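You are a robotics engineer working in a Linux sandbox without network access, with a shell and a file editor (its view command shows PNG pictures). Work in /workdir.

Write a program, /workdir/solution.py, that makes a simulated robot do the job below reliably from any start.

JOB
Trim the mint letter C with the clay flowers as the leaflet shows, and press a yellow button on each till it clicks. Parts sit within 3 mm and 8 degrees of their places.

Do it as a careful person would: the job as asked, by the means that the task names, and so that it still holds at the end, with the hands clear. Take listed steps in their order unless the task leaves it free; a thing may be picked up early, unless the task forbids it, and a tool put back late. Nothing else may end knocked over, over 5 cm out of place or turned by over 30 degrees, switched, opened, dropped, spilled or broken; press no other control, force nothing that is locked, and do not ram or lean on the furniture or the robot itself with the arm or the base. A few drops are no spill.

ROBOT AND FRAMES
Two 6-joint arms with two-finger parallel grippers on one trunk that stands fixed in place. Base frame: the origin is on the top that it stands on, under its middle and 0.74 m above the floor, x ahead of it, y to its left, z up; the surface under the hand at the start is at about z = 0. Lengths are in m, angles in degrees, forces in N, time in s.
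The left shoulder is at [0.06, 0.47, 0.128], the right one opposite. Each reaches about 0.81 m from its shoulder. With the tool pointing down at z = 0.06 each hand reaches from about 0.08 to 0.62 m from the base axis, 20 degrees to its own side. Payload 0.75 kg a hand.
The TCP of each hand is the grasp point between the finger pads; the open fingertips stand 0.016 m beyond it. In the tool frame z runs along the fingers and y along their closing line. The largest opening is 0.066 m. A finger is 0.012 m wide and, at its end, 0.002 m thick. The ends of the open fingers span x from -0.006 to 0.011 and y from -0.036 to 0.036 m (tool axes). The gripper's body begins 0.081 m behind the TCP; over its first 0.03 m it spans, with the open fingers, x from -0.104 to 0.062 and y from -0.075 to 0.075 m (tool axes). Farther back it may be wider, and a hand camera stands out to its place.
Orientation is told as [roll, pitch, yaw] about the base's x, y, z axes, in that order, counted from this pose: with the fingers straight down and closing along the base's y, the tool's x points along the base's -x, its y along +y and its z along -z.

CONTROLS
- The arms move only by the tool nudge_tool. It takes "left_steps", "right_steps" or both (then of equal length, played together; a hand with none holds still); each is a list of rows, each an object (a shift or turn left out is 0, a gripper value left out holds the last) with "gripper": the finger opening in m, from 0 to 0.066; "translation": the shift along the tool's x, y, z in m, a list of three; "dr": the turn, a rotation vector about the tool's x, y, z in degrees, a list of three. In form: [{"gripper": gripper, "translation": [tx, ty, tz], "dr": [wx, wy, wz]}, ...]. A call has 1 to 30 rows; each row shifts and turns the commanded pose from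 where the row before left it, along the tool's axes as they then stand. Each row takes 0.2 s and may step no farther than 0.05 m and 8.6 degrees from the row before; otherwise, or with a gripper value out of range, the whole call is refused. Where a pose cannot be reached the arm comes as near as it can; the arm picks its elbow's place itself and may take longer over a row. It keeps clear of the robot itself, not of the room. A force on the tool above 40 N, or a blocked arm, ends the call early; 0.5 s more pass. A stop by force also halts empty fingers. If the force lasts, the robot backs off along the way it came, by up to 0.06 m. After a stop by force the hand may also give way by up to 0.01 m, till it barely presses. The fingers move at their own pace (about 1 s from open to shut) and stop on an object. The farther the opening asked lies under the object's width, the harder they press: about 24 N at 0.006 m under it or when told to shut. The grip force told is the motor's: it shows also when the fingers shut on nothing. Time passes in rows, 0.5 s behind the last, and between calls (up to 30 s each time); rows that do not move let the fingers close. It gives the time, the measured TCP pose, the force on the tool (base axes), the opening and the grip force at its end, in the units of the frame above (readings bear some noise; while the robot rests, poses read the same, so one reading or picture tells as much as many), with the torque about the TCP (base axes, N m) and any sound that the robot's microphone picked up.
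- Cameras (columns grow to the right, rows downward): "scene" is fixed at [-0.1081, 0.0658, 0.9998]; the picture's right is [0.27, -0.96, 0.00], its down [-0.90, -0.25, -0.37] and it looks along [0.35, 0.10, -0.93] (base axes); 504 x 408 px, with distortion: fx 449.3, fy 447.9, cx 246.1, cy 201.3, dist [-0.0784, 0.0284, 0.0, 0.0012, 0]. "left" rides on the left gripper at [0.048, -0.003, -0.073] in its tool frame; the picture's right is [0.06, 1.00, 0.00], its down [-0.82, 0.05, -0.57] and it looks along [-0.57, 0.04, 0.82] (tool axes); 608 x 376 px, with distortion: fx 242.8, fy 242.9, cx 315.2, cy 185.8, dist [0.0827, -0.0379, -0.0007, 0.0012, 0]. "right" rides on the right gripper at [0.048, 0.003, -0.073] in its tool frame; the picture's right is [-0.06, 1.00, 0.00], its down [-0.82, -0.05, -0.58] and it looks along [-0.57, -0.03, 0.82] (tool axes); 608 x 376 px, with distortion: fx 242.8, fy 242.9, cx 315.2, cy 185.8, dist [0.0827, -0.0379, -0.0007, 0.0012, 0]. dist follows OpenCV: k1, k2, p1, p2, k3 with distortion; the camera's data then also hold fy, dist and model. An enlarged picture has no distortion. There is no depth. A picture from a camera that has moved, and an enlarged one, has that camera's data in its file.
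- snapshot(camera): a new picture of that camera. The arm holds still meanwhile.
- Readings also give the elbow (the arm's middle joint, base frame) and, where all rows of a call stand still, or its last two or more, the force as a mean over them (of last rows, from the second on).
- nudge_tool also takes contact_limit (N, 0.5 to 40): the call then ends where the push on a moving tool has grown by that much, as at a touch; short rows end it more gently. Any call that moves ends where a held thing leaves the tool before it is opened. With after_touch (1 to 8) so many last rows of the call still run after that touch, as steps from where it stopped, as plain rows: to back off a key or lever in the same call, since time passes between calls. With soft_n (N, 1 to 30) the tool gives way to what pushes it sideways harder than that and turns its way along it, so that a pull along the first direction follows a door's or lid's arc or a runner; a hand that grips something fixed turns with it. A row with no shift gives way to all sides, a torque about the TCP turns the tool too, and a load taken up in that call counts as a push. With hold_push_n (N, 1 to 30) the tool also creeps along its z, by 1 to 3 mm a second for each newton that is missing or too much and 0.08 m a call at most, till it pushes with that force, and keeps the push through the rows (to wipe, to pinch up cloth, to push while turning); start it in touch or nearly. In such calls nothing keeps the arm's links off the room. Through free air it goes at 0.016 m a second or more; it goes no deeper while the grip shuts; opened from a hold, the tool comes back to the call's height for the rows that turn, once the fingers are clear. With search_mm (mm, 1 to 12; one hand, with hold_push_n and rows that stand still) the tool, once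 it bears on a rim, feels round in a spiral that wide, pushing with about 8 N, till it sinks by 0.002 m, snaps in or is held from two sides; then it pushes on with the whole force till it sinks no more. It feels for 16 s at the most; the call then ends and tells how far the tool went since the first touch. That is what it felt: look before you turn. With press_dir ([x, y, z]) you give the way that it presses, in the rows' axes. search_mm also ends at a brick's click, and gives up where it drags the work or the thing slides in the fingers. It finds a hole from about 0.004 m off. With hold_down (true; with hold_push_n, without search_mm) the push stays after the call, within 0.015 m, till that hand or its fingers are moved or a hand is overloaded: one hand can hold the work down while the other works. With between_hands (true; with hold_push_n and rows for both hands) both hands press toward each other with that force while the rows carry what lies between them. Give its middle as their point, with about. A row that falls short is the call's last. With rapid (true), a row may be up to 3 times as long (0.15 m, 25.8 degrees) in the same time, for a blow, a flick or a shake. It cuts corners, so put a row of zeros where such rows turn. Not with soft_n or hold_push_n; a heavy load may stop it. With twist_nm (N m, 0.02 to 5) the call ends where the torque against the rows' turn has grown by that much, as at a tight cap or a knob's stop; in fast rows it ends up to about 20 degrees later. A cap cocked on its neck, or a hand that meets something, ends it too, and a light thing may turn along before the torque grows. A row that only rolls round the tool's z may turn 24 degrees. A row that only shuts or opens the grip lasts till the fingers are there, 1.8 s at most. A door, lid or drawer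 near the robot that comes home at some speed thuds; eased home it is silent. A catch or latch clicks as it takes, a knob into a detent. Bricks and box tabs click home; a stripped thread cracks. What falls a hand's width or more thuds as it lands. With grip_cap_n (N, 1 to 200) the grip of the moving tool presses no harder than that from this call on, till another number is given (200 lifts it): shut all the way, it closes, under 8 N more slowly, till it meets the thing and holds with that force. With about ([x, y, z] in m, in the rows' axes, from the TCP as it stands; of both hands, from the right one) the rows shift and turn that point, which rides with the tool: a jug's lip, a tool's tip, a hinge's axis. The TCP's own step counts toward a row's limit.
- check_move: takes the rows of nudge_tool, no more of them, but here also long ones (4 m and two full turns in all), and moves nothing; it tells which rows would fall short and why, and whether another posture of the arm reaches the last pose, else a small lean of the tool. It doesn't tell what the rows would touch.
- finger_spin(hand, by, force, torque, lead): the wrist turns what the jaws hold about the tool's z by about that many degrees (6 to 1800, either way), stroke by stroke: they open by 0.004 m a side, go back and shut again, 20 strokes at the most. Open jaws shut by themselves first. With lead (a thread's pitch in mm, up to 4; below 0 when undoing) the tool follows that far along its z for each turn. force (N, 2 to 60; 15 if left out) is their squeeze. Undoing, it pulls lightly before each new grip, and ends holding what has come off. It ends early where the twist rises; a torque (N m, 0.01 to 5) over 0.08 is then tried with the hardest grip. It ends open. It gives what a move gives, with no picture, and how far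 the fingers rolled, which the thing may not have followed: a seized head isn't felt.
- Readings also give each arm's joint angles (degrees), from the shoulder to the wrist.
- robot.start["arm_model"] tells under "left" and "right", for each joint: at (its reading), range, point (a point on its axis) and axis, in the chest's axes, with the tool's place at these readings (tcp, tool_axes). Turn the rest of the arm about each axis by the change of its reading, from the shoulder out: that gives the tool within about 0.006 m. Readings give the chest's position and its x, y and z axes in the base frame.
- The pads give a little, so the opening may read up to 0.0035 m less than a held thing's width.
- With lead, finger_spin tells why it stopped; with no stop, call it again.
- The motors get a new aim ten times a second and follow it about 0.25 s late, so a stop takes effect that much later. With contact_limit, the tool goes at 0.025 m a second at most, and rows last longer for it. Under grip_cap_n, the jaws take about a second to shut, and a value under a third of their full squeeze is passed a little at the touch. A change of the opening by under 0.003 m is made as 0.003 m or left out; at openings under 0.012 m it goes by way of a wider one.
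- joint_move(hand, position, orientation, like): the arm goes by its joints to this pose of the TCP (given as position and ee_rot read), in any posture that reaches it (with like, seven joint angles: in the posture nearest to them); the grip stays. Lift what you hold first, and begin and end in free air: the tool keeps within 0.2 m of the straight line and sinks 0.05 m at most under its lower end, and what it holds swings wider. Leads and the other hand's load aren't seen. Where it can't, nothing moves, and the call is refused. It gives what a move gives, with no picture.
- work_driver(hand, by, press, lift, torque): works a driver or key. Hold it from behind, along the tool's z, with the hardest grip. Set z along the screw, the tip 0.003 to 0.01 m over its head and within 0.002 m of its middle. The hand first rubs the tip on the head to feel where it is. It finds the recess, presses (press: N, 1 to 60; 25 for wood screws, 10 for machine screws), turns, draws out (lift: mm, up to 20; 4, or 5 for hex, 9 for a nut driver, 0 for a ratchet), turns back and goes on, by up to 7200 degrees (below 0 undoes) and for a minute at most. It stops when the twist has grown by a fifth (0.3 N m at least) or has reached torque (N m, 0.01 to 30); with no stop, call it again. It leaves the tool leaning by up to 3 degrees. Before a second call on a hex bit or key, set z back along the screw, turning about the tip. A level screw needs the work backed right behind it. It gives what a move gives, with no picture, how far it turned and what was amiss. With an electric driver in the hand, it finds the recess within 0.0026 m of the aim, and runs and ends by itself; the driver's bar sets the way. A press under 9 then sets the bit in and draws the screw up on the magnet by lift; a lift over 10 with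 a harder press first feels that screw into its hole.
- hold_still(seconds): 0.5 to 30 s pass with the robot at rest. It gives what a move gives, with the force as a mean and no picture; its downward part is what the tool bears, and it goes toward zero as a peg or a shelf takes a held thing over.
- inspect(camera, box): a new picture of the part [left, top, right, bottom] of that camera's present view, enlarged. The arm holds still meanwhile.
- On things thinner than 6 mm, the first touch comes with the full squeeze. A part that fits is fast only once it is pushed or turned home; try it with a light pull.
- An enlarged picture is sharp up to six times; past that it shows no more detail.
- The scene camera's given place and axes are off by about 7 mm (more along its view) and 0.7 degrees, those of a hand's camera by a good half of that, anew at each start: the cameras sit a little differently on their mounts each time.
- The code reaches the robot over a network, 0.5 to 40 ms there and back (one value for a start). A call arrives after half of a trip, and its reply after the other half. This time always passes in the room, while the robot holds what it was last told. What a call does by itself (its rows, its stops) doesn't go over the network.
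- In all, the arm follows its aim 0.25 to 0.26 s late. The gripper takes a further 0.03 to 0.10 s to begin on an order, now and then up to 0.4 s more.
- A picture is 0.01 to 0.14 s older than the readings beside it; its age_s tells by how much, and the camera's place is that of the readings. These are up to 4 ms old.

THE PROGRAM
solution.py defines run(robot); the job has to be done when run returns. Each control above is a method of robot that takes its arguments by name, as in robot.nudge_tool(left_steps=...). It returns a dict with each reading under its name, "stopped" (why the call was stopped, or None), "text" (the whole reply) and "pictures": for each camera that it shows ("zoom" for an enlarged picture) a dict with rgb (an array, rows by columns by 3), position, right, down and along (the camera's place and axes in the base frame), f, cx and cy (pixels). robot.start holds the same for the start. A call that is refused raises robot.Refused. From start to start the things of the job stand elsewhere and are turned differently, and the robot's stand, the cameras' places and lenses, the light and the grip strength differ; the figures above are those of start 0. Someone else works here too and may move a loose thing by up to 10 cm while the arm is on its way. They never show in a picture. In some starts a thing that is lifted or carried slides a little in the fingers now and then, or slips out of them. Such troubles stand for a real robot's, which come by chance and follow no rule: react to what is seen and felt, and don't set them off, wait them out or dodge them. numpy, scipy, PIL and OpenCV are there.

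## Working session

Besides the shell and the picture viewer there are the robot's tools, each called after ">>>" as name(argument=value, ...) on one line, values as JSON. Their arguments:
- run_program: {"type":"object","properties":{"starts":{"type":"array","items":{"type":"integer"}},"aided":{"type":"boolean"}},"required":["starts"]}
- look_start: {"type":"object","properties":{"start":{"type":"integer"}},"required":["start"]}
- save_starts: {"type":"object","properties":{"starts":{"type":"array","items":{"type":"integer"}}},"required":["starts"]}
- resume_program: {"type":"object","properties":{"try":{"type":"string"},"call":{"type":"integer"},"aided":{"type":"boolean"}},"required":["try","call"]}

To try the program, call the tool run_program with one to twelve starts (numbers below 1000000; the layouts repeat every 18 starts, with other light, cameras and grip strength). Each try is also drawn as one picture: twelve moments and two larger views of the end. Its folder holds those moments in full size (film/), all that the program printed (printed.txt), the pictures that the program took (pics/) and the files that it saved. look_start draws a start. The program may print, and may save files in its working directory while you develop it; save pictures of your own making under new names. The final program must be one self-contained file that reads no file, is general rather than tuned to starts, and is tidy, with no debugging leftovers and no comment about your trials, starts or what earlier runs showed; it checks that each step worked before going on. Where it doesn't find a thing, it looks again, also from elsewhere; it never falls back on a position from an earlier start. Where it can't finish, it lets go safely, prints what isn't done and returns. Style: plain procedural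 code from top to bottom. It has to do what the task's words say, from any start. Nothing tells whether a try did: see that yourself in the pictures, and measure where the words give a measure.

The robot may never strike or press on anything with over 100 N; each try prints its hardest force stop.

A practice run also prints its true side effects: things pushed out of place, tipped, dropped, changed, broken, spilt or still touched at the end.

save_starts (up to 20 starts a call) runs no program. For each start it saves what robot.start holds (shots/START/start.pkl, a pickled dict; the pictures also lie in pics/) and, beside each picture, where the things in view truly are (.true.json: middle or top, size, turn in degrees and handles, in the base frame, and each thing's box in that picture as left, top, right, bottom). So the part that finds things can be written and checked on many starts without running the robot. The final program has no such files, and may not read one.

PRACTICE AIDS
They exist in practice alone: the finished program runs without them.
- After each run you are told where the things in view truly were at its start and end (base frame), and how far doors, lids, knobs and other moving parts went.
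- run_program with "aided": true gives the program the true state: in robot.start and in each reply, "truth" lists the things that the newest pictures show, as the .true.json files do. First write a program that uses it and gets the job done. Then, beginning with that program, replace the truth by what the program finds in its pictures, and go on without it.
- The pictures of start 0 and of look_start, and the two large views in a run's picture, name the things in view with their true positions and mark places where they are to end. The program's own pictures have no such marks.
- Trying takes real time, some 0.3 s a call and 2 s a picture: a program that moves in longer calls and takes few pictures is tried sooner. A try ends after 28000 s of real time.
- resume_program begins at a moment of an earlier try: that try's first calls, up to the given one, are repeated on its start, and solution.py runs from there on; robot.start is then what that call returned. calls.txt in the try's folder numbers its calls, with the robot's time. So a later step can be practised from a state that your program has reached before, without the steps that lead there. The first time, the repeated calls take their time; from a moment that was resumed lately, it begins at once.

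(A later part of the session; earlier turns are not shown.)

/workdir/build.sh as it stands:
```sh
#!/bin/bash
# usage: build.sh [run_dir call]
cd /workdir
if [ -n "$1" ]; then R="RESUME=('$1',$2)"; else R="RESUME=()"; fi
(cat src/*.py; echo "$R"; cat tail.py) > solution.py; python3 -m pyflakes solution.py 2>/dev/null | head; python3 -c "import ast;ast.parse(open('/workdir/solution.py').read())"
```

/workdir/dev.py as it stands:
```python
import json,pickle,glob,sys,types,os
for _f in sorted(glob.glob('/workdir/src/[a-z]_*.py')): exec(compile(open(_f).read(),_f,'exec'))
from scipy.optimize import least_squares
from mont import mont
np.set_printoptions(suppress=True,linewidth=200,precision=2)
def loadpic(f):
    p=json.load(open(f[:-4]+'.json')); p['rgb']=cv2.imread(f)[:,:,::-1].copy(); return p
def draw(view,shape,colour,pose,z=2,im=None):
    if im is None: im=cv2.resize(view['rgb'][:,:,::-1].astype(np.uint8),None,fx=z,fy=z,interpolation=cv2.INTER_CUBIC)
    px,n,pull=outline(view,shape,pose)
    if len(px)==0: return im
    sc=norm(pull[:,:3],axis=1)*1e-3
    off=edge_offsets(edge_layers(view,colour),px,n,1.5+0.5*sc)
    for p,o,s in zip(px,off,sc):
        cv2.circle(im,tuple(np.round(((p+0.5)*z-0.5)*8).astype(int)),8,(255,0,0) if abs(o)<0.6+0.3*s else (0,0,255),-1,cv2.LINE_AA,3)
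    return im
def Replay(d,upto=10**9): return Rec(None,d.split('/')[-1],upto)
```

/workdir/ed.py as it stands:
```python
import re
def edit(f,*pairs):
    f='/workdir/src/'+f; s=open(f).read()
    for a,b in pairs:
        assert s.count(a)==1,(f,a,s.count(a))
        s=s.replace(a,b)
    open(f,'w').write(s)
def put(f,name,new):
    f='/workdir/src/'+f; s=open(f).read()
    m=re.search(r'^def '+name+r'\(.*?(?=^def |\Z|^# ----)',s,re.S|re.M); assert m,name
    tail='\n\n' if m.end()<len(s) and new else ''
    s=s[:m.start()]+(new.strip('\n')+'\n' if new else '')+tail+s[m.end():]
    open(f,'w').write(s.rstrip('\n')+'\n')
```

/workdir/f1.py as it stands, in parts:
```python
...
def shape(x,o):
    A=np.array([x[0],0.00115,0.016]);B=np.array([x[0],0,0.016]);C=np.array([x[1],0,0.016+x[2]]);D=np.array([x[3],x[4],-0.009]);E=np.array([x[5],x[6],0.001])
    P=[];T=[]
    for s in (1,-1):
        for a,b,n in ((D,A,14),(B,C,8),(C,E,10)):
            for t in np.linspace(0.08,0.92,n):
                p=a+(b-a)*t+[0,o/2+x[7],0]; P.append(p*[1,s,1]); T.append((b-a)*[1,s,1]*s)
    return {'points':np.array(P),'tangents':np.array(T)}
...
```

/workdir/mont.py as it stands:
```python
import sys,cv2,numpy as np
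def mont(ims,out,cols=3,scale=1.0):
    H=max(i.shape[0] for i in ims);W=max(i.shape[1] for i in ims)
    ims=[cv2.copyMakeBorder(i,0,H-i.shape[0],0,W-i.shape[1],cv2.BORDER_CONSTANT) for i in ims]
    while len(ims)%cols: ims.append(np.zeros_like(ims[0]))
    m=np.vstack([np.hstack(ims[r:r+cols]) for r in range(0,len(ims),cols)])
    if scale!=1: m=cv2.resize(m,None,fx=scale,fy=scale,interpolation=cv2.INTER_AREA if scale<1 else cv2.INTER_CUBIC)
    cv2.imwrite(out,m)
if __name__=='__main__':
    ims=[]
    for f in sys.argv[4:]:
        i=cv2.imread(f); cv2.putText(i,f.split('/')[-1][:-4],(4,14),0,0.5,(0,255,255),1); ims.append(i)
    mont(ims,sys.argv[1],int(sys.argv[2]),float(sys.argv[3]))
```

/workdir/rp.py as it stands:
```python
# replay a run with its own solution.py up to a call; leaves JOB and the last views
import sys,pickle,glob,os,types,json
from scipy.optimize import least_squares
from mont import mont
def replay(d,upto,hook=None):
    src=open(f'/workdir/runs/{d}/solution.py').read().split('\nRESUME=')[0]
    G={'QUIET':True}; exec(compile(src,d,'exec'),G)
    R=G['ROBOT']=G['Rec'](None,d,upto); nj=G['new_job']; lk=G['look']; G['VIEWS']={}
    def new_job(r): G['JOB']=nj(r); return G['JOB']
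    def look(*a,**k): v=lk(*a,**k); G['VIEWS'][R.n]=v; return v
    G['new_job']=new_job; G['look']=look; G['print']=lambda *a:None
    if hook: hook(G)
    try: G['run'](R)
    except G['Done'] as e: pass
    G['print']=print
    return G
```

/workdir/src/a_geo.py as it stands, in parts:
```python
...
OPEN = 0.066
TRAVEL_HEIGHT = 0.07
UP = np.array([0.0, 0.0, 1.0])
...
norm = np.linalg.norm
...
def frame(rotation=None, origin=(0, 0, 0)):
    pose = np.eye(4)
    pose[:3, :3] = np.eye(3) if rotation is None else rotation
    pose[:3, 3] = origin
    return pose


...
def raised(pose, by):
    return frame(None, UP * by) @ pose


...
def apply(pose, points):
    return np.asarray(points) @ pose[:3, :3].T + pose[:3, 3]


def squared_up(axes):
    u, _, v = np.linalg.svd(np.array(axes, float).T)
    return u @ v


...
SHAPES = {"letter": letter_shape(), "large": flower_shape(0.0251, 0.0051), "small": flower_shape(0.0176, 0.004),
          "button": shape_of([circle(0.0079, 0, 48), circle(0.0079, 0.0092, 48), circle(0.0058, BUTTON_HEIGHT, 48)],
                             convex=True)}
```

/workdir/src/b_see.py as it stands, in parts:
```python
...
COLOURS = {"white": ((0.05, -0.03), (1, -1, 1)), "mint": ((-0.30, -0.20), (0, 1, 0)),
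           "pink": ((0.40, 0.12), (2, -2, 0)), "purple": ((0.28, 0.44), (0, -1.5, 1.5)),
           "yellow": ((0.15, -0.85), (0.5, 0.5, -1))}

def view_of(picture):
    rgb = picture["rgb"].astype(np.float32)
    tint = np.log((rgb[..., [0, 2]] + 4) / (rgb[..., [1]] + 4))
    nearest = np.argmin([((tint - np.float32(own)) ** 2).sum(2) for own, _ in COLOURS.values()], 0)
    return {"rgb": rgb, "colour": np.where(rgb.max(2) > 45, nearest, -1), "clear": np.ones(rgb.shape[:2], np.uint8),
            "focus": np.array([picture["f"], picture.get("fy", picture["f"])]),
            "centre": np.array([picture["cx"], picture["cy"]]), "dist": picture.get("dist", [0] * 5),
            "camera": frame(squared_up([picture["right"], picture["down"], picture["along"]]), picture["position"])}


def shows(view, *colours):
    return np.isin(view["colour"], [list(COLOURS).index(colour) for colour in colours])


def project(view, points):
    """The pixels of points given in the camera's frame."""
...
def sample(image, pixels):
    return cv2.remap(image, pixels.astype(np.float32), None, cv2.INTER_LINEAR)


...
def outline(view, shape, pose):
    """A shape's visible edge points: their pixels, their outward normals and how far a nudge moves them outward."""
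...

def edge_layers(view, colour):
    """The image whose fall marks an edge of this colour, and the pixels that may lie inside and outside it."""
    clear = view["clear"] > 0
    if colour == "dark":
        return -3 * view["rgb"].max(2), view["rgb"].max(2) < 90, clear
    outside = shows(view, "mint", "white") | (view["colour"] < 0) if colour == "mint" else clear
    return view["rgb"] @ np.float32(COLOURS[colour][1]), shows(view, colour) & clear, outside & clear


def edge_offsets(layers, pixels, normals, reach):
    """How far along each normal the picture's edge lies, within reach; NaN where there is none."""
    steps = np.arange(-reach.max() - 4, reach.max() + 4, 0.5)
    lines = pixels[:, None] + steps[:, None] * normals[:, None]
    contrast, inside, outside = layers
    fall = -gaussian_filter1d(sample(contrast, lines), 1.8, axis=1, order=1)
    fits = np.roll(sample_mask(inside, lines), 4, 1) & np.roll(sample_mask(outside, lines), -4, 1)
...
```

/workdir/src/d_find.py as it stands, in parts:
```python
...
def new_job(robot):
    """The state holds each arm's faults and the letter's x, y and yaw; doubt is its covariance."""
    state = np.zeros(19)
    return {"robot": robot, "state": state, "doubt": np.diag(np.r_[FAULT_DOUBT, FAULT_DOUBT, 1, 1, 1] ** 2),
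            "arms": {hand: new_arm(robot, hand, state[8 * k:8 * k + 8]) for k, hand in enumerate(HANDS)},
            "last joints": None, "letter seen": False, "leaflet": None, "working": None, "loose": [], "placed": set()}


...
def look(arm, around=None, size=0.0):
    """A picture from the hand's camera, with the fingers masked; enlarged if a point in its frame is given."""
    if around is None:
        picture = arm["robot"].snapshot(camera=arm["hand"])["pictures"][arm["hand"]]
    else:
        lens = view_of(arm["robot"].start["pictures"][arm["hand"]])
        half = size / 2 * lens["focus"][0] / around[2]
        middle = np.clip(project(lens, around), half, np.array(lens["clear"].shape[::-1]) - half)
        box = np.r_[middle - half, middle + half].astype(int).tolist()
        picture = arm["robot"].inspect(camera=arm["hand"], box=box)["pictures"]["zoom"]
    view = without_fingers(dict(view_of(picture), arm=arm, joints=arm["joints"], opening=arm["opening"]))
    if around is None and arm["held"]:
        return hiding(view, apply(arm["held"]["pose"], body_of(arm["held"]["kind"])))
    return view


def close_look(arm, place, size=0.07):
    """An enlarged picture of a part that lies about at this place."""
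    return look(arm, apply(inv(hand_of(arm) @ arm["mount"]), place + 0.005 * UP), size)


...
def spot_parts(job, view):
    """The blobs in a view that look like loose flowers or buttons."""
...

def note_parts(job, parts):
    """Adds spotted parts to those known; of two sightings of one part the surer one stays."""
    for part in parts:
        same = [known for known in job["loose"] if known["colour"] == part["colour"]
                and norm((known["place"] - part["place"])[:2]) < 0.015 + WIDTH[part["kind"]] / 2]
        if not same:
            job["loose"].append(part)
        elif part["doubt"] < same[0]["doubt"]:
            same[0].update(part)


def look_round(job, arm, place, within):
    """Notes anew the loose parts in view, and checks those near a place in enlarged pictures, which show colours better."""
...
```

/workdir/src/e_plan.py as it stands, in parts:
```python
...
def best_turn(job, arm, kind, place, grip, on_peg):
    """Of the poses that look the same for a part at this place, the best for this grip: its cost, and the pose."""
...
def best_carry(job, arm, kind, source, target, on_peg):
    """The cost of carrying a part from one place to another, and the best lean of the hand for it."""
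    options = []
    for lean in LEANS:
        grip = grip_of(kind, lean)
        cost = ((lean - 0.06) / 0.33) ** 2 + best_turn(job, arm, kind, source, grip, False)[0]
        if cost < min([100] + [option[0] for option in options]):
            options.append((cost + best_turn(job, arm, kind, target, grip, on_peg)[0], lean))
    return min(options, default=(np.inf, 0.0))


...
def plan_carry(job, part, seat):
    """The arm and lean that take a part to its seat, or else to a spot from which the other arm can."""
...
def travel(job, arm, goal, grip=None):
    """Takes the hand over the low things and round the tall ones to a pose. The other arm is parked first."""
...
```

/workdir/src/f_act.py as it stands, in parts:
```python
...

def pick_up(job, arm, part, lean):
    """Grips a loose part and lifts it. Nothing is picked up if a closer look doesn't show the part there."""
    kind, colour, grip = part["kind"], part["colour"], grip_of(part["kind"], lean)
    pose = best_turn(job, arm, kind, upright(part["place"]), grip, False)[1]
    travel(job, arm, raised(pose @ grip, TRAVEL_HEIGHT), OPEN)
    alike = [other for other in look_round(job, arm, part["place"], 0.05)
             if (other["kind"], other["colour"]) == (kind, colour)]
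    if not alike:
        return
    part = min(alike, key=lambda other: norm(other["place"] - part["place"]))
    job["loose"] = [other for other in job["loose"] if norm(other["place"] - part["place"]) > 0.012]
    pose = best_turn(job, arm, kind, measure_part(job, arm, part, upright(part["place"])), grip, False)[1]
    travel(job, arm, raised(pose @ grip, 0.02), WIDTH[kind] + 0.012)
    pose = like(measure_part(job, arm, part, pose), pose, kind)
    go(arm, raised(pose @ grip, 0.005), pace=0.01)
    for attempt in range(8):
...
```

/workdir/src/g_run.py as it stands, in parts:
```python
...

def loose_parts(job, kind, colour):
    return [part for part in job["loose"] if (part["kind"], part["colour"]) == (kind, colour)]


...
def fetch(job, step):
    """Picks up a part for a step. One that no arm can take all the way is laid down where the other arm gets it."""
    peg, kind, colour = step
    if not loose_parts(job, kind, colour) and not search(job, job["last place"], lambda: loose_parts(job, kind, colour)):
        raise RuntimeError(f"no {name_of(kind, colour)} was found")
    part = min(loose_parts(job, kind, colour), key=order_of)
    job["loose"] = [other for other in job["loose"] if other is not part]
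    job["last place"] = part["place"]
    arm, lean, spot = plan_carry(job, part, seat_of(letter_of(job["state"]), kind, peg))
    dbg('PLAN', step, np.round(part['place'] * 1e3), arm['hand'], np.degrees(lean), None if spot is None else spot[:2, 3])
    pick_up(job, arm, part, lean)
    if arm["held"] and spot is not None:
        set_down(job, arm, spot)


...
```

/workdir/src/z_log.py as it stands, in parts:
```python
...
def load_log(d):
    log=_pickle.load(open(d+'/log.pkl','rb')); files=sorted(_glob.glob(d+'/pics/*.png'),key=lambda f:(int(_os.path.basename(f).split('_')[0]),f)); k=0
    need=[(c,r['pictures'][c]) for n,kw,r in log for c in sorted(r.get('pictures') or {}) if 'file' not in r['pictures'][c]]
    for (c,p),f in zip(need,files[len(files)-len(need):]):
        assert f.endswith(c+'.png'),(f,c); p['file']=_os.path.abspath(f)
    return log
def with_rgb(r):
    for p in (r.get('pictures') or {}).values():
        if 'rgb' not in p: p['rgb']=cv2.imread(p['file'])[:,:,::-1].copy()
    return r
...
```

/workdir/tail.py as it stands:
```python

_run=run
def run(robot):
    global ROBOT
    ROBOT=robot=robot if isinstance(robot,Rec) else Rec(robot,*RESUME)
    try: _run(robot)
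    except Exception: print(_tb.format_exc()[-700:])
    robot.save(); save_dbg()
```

View /workdir/v/a.png

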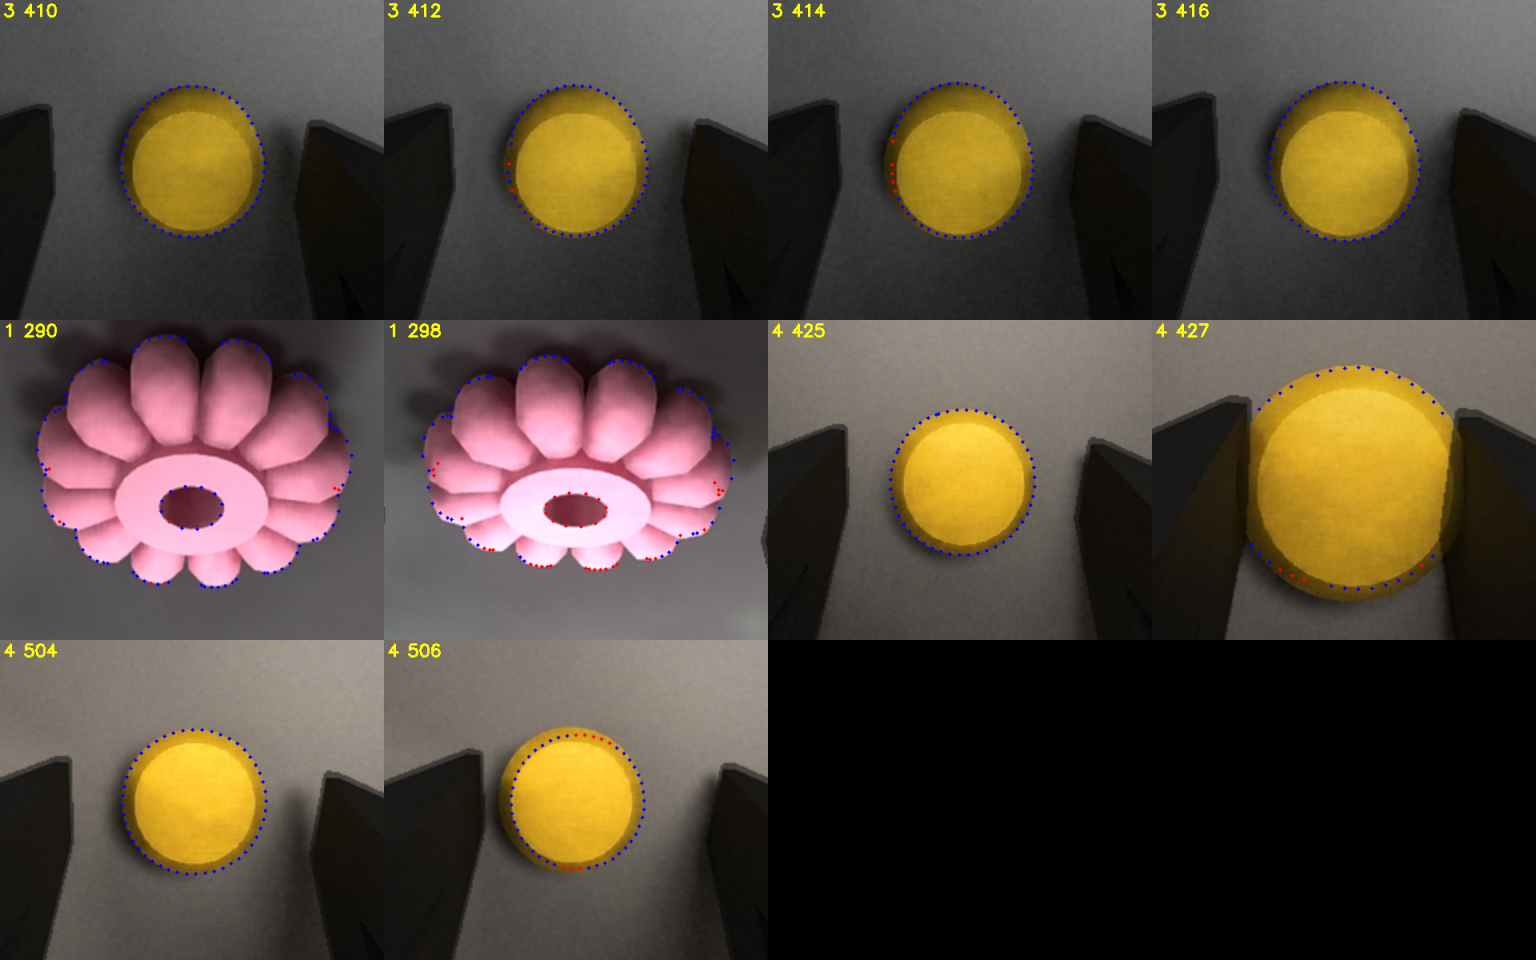

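```bash
cd /workdir && python3 - <<'EOF'
from ed import *
put('b_see.py','view_of','''
def view_of(picture):
    rgb = picture["rgb"].astype(np.float32)
    glare = rgb.max(2) > 248
    tint = np.log((rgb[..., [0, 2]] + 4) / (rgb[..., [1]] + 4)) * np.where(glare, 1.8, 1)[..., None]
    nearest = np.argmin([((tint - own) ** 2).sum(2) for own, _ in COLOURS.values()], 0)
    return {"rgb": rgb, "colour": np.where(rgb.max(2) > 45, nearest, -1), "glare": glare,
            "clear": np.ones(rgb.shape[:2], np.uint8),
            "focus": np.array([picture["f"], picture.get("fy", picture["f"])]),
            "centre": np.array([picture["cx"], picture["cy"]]), "dist": picture.get("dist", [0] * 5),
            "camera": frame(squared_up([picture["right"], picture["down"], picture["along"]]), picture["position"])}
''')
put('b_see.py','edge_layers','''
def edge_layers(view, colour):
    """The image whose fall marks an edge of this colour, and the pixels that may lie inside and outside it."""
    clear = view["clear"] > 0
    if colour == "dark":
        return -3 * view["rgb"].max(2), view["rgb"].max(2) < 90, clear
    inside, outside = shows(view, colour), clear
    if colour == "mint":
        outside = shows(view, "mint", "white") | (view["colour"] < 0)
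    elif colour == "yellow":
        outside = cv2.erode(inside.astype(np.uint8), np.ones((5, 5))) == 0
    else:
        inside |= view["glare"]
    return view["rgb"] @ np.float32(COLOURS[colour][1]), inside & clear, outside & clear
''')
edit('f_act.py',('''    travel(job, arm, raised(pose @ grip, TRAVEL_HEIGHT), OPEN)
    alike = [other for other in look_round(job, arm, part["place"], 0.05)
             if (other["kind"], other["colour"]) == (kind, colour)]
''','''    travel(job, arm, pose @ grip @ frame(None, -UP * TRAVEL_HEIGHT / np.cos(lean)), OPEN)
    alike = (parts_like(look_round(job, arm, part["place"], 0.05), kind, colour)
             or parts_like(spot_parts(job, close_look(arm, part["place"], 0.09)), kind, colour))
'''))
put('g_run.py','loose_parts','')
edit('d_find.py',('def note_parts(job, parts):','''def parts_like(parts, kind, colour):
    return [part for part in parts if (part["kind"], part["colour"]) == (kind, colour)]


def note_parts(job, parts):'''),
('"placed": set()}','"placed": set(),\n            "tried": []}'))
s=open('src/g_run.py').read().replace('loose_parts(job, ','parts_like(job["loose"], '); open('src/g_run.py','w').write(s)
edit('g_run.py',('''    pick_up(job, arm, part, lean)
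''','''    job["tried"].append((step, arm["hand"], lean))
    pick_up(job, arm, part, lean)
'''),('''    arm, lean, spot = plan_carry(job, part, seat_of''','''    job["tried"] = [attempt for attempt in job["tried"] if attempt[0] == step]
    arm, lean, spot = plan_carry(job, part, seat_of'''))
edit('e_plan.py',('''        cost = ((lean - 0.06) / 0.33) ** 2 + best_turn(job, arm, kind, source, grip, False)[0]
''','''        cost = ((lean - 0.06) / 0.33) ** 2 + best_turn(job, arm, kind, source, grip, False)[0]
        cost += sum(1.5 * np.exp(-((lean - tried) / 0.15) ** 2) for _, hand, tried in job["tried"] if hand == arm["hand"])
'''),('and the best lean of the hand for it."""','and the best lean for it that has not yet failed."""'))
EOF
cat > u2.py <<'EOF'
# refit all logged part fits with the current src, from the same guesses
from rp import *
import cv2,numpy as np,copy
d=sys.argv[1]; F=[]
def hook(G):
    fit=G['fit']
    def f(view,shape,colour,*a,**k):
        r=fit(view,shape,colour,*a,**k)
        if r['count']>0 and colour!='dark': F.append((G['ROBOT'].n,view['clear'],[k for k in G['SHAPES'] if G['SHAPES'][k] is shape][0],colour,copy.deepcopy(a),r,view['camera']))
        return r
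    G['fit']=f
G=replay(d,10**9,hook); log=G['ROBOT'].old
cams={}
for n,(name,kw,r) in enumerate(log):
    for p in (r.get('pictures') or {}).values(): cams.setdefault(tuple(np.round(p['position'],6))+tuple(np.round(p['along'],3)),[]).append(n)
pickle.dump([(n,np.packbits(c),c.shape,k,col,a,r) for n,c,k,col,a,r,cam in F if log[n][2].get('pictures') and np.allclose(list(log[n][2]['pictures'].values())[0]['position'],cam[:3,3])],open(f'runs/{d}/fits.pkl','wb'))
EOF
cat > u3.py <<'EOF'
exec(open('dev.py').read())
import collections
for d in sys.argv[1:]:
    log=load_log('runs/'+d); S=collections.defaultdict(list); last=None
    for n,c,sh,k,col,a,r in pickle.load(open(f'runs/{d}/fits.pkl','rb')):
        if n!=last: v0=view_of(list(with_rgb(log[n][2])['pictures'].values())[0]); last=n; list(log[n][2]['pictures'].values())[0].pop('rgb')
        v=dict(v0,clear=np.unpackbits(c)[:sh[0]*sh[1]].reshape(sh))
        f=fit(v,SHAPES[k],col,*a); dz=norm(f['pose'][:3,3]-r['pose'][:3,3])*1e3
        S[(k,col,log[n][0])].append((r['share'],f['share'],dz,n))
    for k,x in sorted(S.items()):
        x=np.array(x); print(d[-2:],k,len(x),'share',x[:,0].mean().round(2),x[:,1].mean().round(2),'low',(x[:,0]<0.7).sum(),(x[:,1]<0.7).sum(),'moved',[(int(n),float(round(z,1))) for a,b,z,n in x if z>0.7][:7],'worse',[int(n) for a,b,z,n in x if b<a-0.12][:6])
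EOF
(python3 u2.py 017_start3; python3 u3.py 017_start3; python3 u2.py 017_start0; python3 u3.py 017_start0) > /tmp/o1 2>&1 & (python3 u2.py 017_start4; python3 u2.py 017_start1; python3 u3.py 017_start4 017_start1) > /tmp/o2 2>&1; wait; cat /tmp/o1 /tmp/o2 | grep -v "moved \[\] worse \[\]" | cut -c1-220
```

```text
Still running in the background as job /tmp/bash_jobs.1000/8df096168f6e (pid 4207).
```

```bash
ps aux --sort=-%cpu | head -5 | cut -c1-200; cat /tmp/o1 /tmp/o2 | cut -c1-200; free -m; ls -la /workdir/runs/017*/fits.pkl
```

```text
USER       PID %CPU %MEM    VSZ   RSS TTY      STAT START   TIME COMMAND
root        52 13.4  0.0      0     0 ?        R    15:35  21:23 [kswapd0]
agent     4277 10.4  0.0   7112  2228 ?        R    18:12   0:13 ps aux --sort=-%cpu
               total        used        free      shared  buff/cache   available
Mem:            3984        3896          88          13          38          88
Swap:              0           0           0Shell command timed out.
Tool interaction exceeded 880.0 seconds.
```

```bash

```

```text
(no output)
```

```bash
pkill -9 -f u2.py; pkill -9 -f u3.py; sleep 2; pkill -9 -f u2.py; pkill -9 -f u3.py; sleep 2; pkill -9 -f "u[23].py"; sleep 1; ps aux --sort=-%mem | head -4 | cut -c1-160; free -m; df -h /workdir | tail -1; du -sh /workdir/runs
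```

```text
USER       PID %CPU %MEM    VSZ   RSS TTY      STAT START   TIME COMMAND
root         1  0.3  0.3  64992 12592 ?        S<Ll 15:35   0:38 /process_api --firecracker-init --addr 0.0.0.0:2024 --max-ws-buffer-size 32768 --block-local-co
agent     4396  0.0  0.1   5392  4312 ?        Ss   18:23   0:00 bash /dev/fd/3
               total        used        free      shared  buff/cache   available
Mem:            3984         277        3792          13          77        3707
Swap:              0           0           0
/dev/vda        252G  3.2G   79G   4% /
1.2G	/workdir/runs
```

```bash
cd /workdir && grep -c glare src/b_see.py; grep -c tried src/g_run.py; python3 - <<'EOF'
s=open('rp.py').read()
s=s.replace("G['VIEWS'][R.n]=v; return v","G['VIEWS'][R.n]=v; G['VIEWS'].pop(R.n-30,None); [G['VIEWS'].pop(k) for k in list(G['VIEWS']) if k<R.n-30]; [p.pop('rgb',None) for p in R.log[-1][2]['pictures'].values()]; return v")
s="import resource; resource.setrlimit(resource.RLIMIT_DATA,(1700<<20,1700<<20))\n"+s
open('rp.py','w').write(s)
s=open('u2.py').read()
s=s.replace("F.append((G['ROBOT'].n,view['clear'],","F.append((G['ROBOT'].n,(np.packbits(view['clear']),view['clear'].shape),").replace("np.packbits(c),c.shape","c[0],c[1]")
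open('u2.py','w').write(s)
EOF
(timeout 500 sh -c 'python3 u2.py 017_start3; python3 u3.py 017_start3') > /tmp/o1 2>&1 & (timeout 500 sh -c 'python3 u2.py 017_start4; python3 u2.py 017_start1; python3 u3.py 017_start4 017_start1') > /tmp/o2 2>&1; wait; cat /tmp/o1 /tmp/o2 | grep -v "moved \[\] worse \[\]" | cut -c1-220
```

```text
4
2
t3 ('button', 'yellow', 'inspect') 86 share 0.95 0.94 low 5 7 moved [(412, 3.0), (414, 4.1), (418, 4.3), (420, 4.8), (422, 4.9), (424, 4.7), (557, 5.6)] worse [439, 443, 483]
t4 ('button', 'yellow', 'inspect') 114 share 0.96 0.94 low 1 11 moved [(371, 0.8), (427, 1.6), (427, 6.3), (506, 7.8)] worse [438, 450, 460, 466, 478, 520]
t1 ('button', 'yellow', 'inspect') 69 share 0.98 0.98 low 0 0 moved [] worse [525]
t1 ('large', 'white', 'snapshot') 42 share 0.86 0.85 low 4 4 moved [(234, 0.7)] worse []
```

```bash
cd /workdir && cat > u4.py <<'EOF'
exec(open('dev.py').read())
ims=[]
for a in sys.argv[1:]:
    d,ns=a.split(':'); ns=[int(n) for n in ns.split(',')]; log=load_log('runs/'+d); seen=set()
    for n,c,sh,k,col,a,r in pickle.load(open(f'runs/{d}/fits.pkl','rb')):
        if n not in ns or n in seen: continue
        seen.add(n)
        v=dict(view_of(list(with_rgb(log[n][2])['pictures'].values())[0]),clear=np.unpackbits(c)[:sh[0]*sh[1]].reshape(sh))
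        f=fit(v,SHAPES[k],col,*a); im=draw(v,SHAPES[k],col,f['pose']); c=project(v,apply(f['pose'],np.array([0,0,0.005])))
        im=cv2.getRectSubPix(im,(480,440),tuple(map(float,c*2))); cv2.putText(im,f"{d[-1]} {n} {r['share']:.2f} {f['share']:.2f}",(4,20),0,0.7,(0,255,255),2); ims.append(im)
mont(ims,'v/a.png',3,0.9)
EOF
python3 u4.py 017_start3:439,483,412 017_start4:520,427 017_start1:525 && echo ok
```

```text
ok
```

View /workdir/v/a.png

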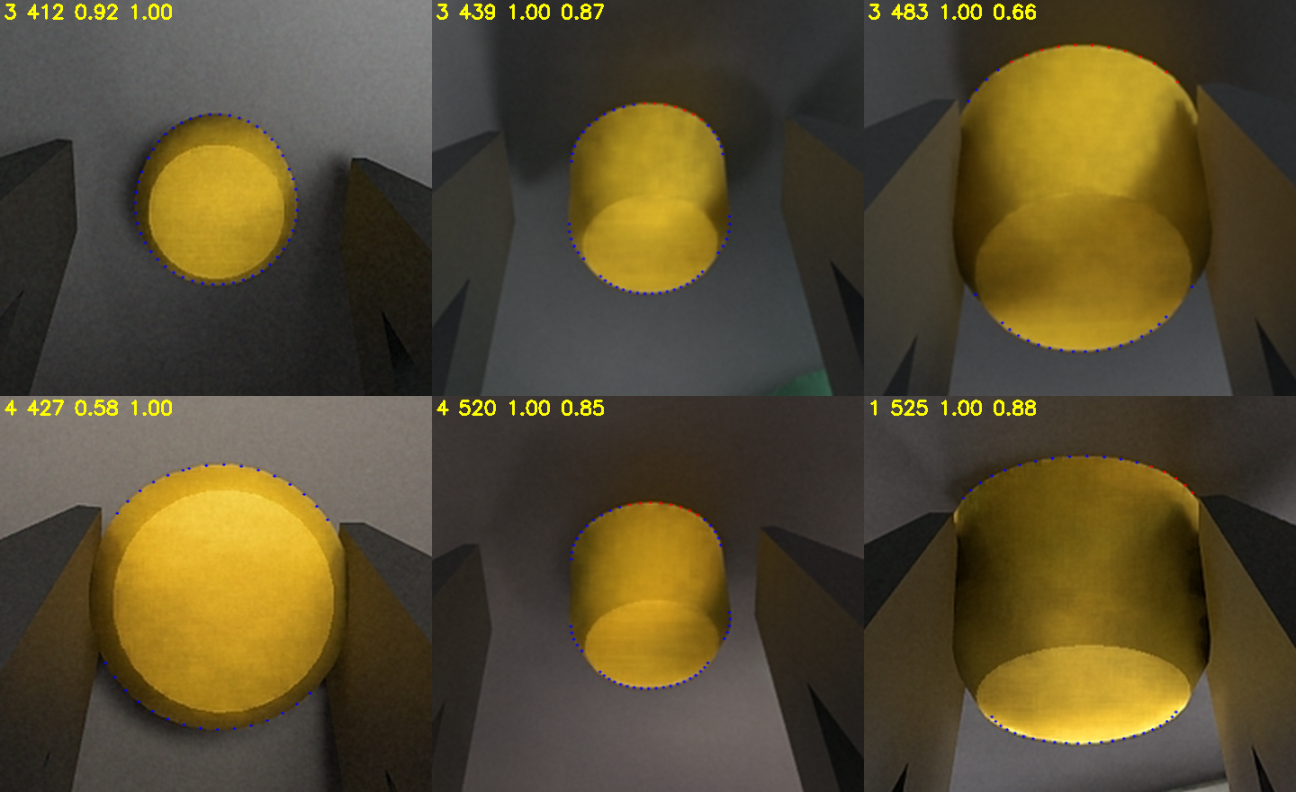

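```bash
cd /workdir && python3 - <<'EOF'
from ed import *
edit('b_see.py',('''        outside = cv2.erode(inside.astype(np.uint8), np.ones((5, 5))) == 0
''','''        deep_yellow = view["rgb"][..., 2] + 4 < 0.38 * view["rgb"][..., 1]
        outside = cv2.erode(deep_yellow.astype(np.uint8), np.ones((5, 5))) == 0
'''))
EOF
(timeout 400 python3 u3.py 017_start3) > /tmp/o1 2>&1 & (timeout 400 python3 u3.py 017_start4 017_start1) > /tmp/o2 2>&1; wait; cat /tmp/o1 /tmp/o2 | grep button | cut -c1-220; ./build.sh
```

```text
t3 ('button', 'yellow', 'inspect') 86 share 0.95 0.96 low 5 5 moved [(412, 3.0), (414, 1.0), (422, 4.9), (557, 5.7), (559, 5.8), (561, 5.8), (563, 6.0)] worse []
t4 ('button', 'yellow', 'inspect') 114 share 0.96 0.94 low 1 13 moved [(427, 1.6), (427, 6.4), (506, 7.8)] worse [432, 435, 438, 444, 447, 450]
t1 ('button', 'yellow', 'inspect') 69 share 0.98 0.98 low 0 0 moved [] worse []
```

```bash
cd /workdir && cat > u5.py <<'EOF'
exec(open('dev.py').read())
for a in sys.argv[1:]:
    d,n,side=a.split(':'); n=int(n); log=load_log('runs/'+d)
    for m,c,sh,k,col,a,r in pickle.load(open(f'runs/{d}/fits.pkl','rb')):
        if m!=n: continue
        v=view_of(list(with_rgb(log[n][2])['pictures'].values())[0]); px,nn,pull=outline(v,SHAPES[k],r['pose'])
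        i=np.argmax(nn@({'l':[-1,0],'u':[0,-1],'d':[0,1]}[side])); st=np.arange(-6,14,2)
        L=sample(cv2.GaussianBlur(v['rgb'],(0,0),0.7),(px[i]+st[:,None]*nn[i])[None])[0]
        print(n,' '.join('%d,%d,%d'%tuple(x) for x in L)); print('   ',np.log((L[:,2]+4)/(L[:,1]+4)),L@[0.5,0.5,-1]); break
EOF
python3 u5.py 017_start3:414:l 017_start3:418:l 017_start3:414:d 017_start3:483:u 017_start3:439:u 017_start4:520:u 017_start4:506:l
```

```text
414 143,113,25 123,98,29 62,47,7 52,41,8 49,38,10 42,36,19 32,31,28 37,37,35 44,44,44 52,52,51
    [-1.39 -1.11 -1.51 -1.29 -1.09 -0.56 -0.1  -0.03 -0.   -0.02] [103.07  81.52  47.78  38.69  33.77  20.37   3.79   1.09   0.35   1.03]
418 134,106,25 92,70,11 79,62,13 67,54,10 61,49,15 34,29,15 29,29,27 40,40,39 47,47,46 53,53,53
    [-1.34 -1.54 -1.34 -1.39 -1.01 -0.53 -0.07 -0.02 -0.    0.  ] [95.67 69.42 57.29 50.47 39.84 16.34  2.35  0.76  0.19  0.02]
414 162,130,25 163,130,27 144,116,29 98,78,23 60,52,32 44,44,41 43,42,40 43,41,41 43,44,42 42,42,41
    [-1.51 -1.45 -1.28 -1.09 -0.43 -0.05 -0.04 -0.02 -0.04 -0.01] [120.88 119.62 100.98  64.93  23.7    2.58   1.95   1.43   1.63   0.9 ]
483 188,154,34 187,154,35 182,151,42 117,96,24 64,50,15 60,49,22 59,49,22 60,49,23 59,49,23 59,48,23
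    [-1.41 -1.38 -1.21 -1.24 -1.06 -0.73 -0.71 -0.67 -0.66 -0.65] [136.74 135.29 124.29  82.19  42.4   33.14  32.28  31.45  30.78  30.38]
439 170,140,31 166,137,31 162,134,38 108,89,28 61,50,22 59,50,28 57,49,28 57,49,29 58,49,30 57,49,31
    [-1.42 -1.39 -1.19 -1.05 -0.71 -0.5  -0.49 -0.47 -0.44 -0.41] [124.21 120.49 110.35  70.17  33.29  25.86  24.85  24.02  23.28  22.11]
520 160,118,21 161,119,21 163,122,27 115,86,23 59,42,14 56,42,21 53,40,21 55,41,23 55,41,23 55,42,24
    [-1.58 -1.57 -1.39 -1.19 -0.92 -0.58 -0.56 -0.51 -0.5  -0.48] [118.19 119.22 115.53  77.41  36.5   27.34  25.84  25.19  24.78  24.27]
506 200,152,28 193,146,27 188,144,34 136,103,24 72,52,5 62,46,10 55,41,12 37,28,15 32,28,23 42,37,35
    [-1.58 -1.58 -1.34 -1.34 -1.77 -1.27 -1.03 -0.53 -0.16 -0.06] [147.94 143.18 131.89  95.82  56.98  44.12  36.45  17.98   6.91   4.92]
```

```bash
cd /workdir && python3 - <<'EOF'
from ed import *
edit('b_see.py',('''        deep_yellow = view["rgb"][..., 2] + 4 < 0.38 * view["rgb"][..., 1]
''','''        deep_yellow = cv2.blur(view["rgb"] @ np.float32([0, 0.42, -1]), (3, 3)) > 2.3
'''))
EOF
(timeout 400 python3 u3.py 017_start3) > /tmp/o1 2>&1 & (timeout 400 python3 u3.py 017_start4 017_start1) > /tmp/o2 2>&1; wait; cat /tmp/o1 /tmp/o2 | grep button | cut -c1-220; ./build.sh
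```

```text
t3 ('button', 'yellow', 'inspect') 86 share 0.95 0.96 low 5 5 moved [(412, 3.0), (414, 4.1), (418, 4.3), (420, 4.8), (422, 4.8), (424, 4.8), (557, 5.7)] worse []
t4 ('button', 'yellow', 'inspect') 114 share 0.96 0.94 low 1 14 moved [(427, 1.6), (427, 6.3), (506, 7.8)] worse [432, 435, 438, 441, 444, 447]
t1 ('button', 'yellow', 'inspect') 69 share 0.98 0.98 low 0 0 moved [] worse [489]
```

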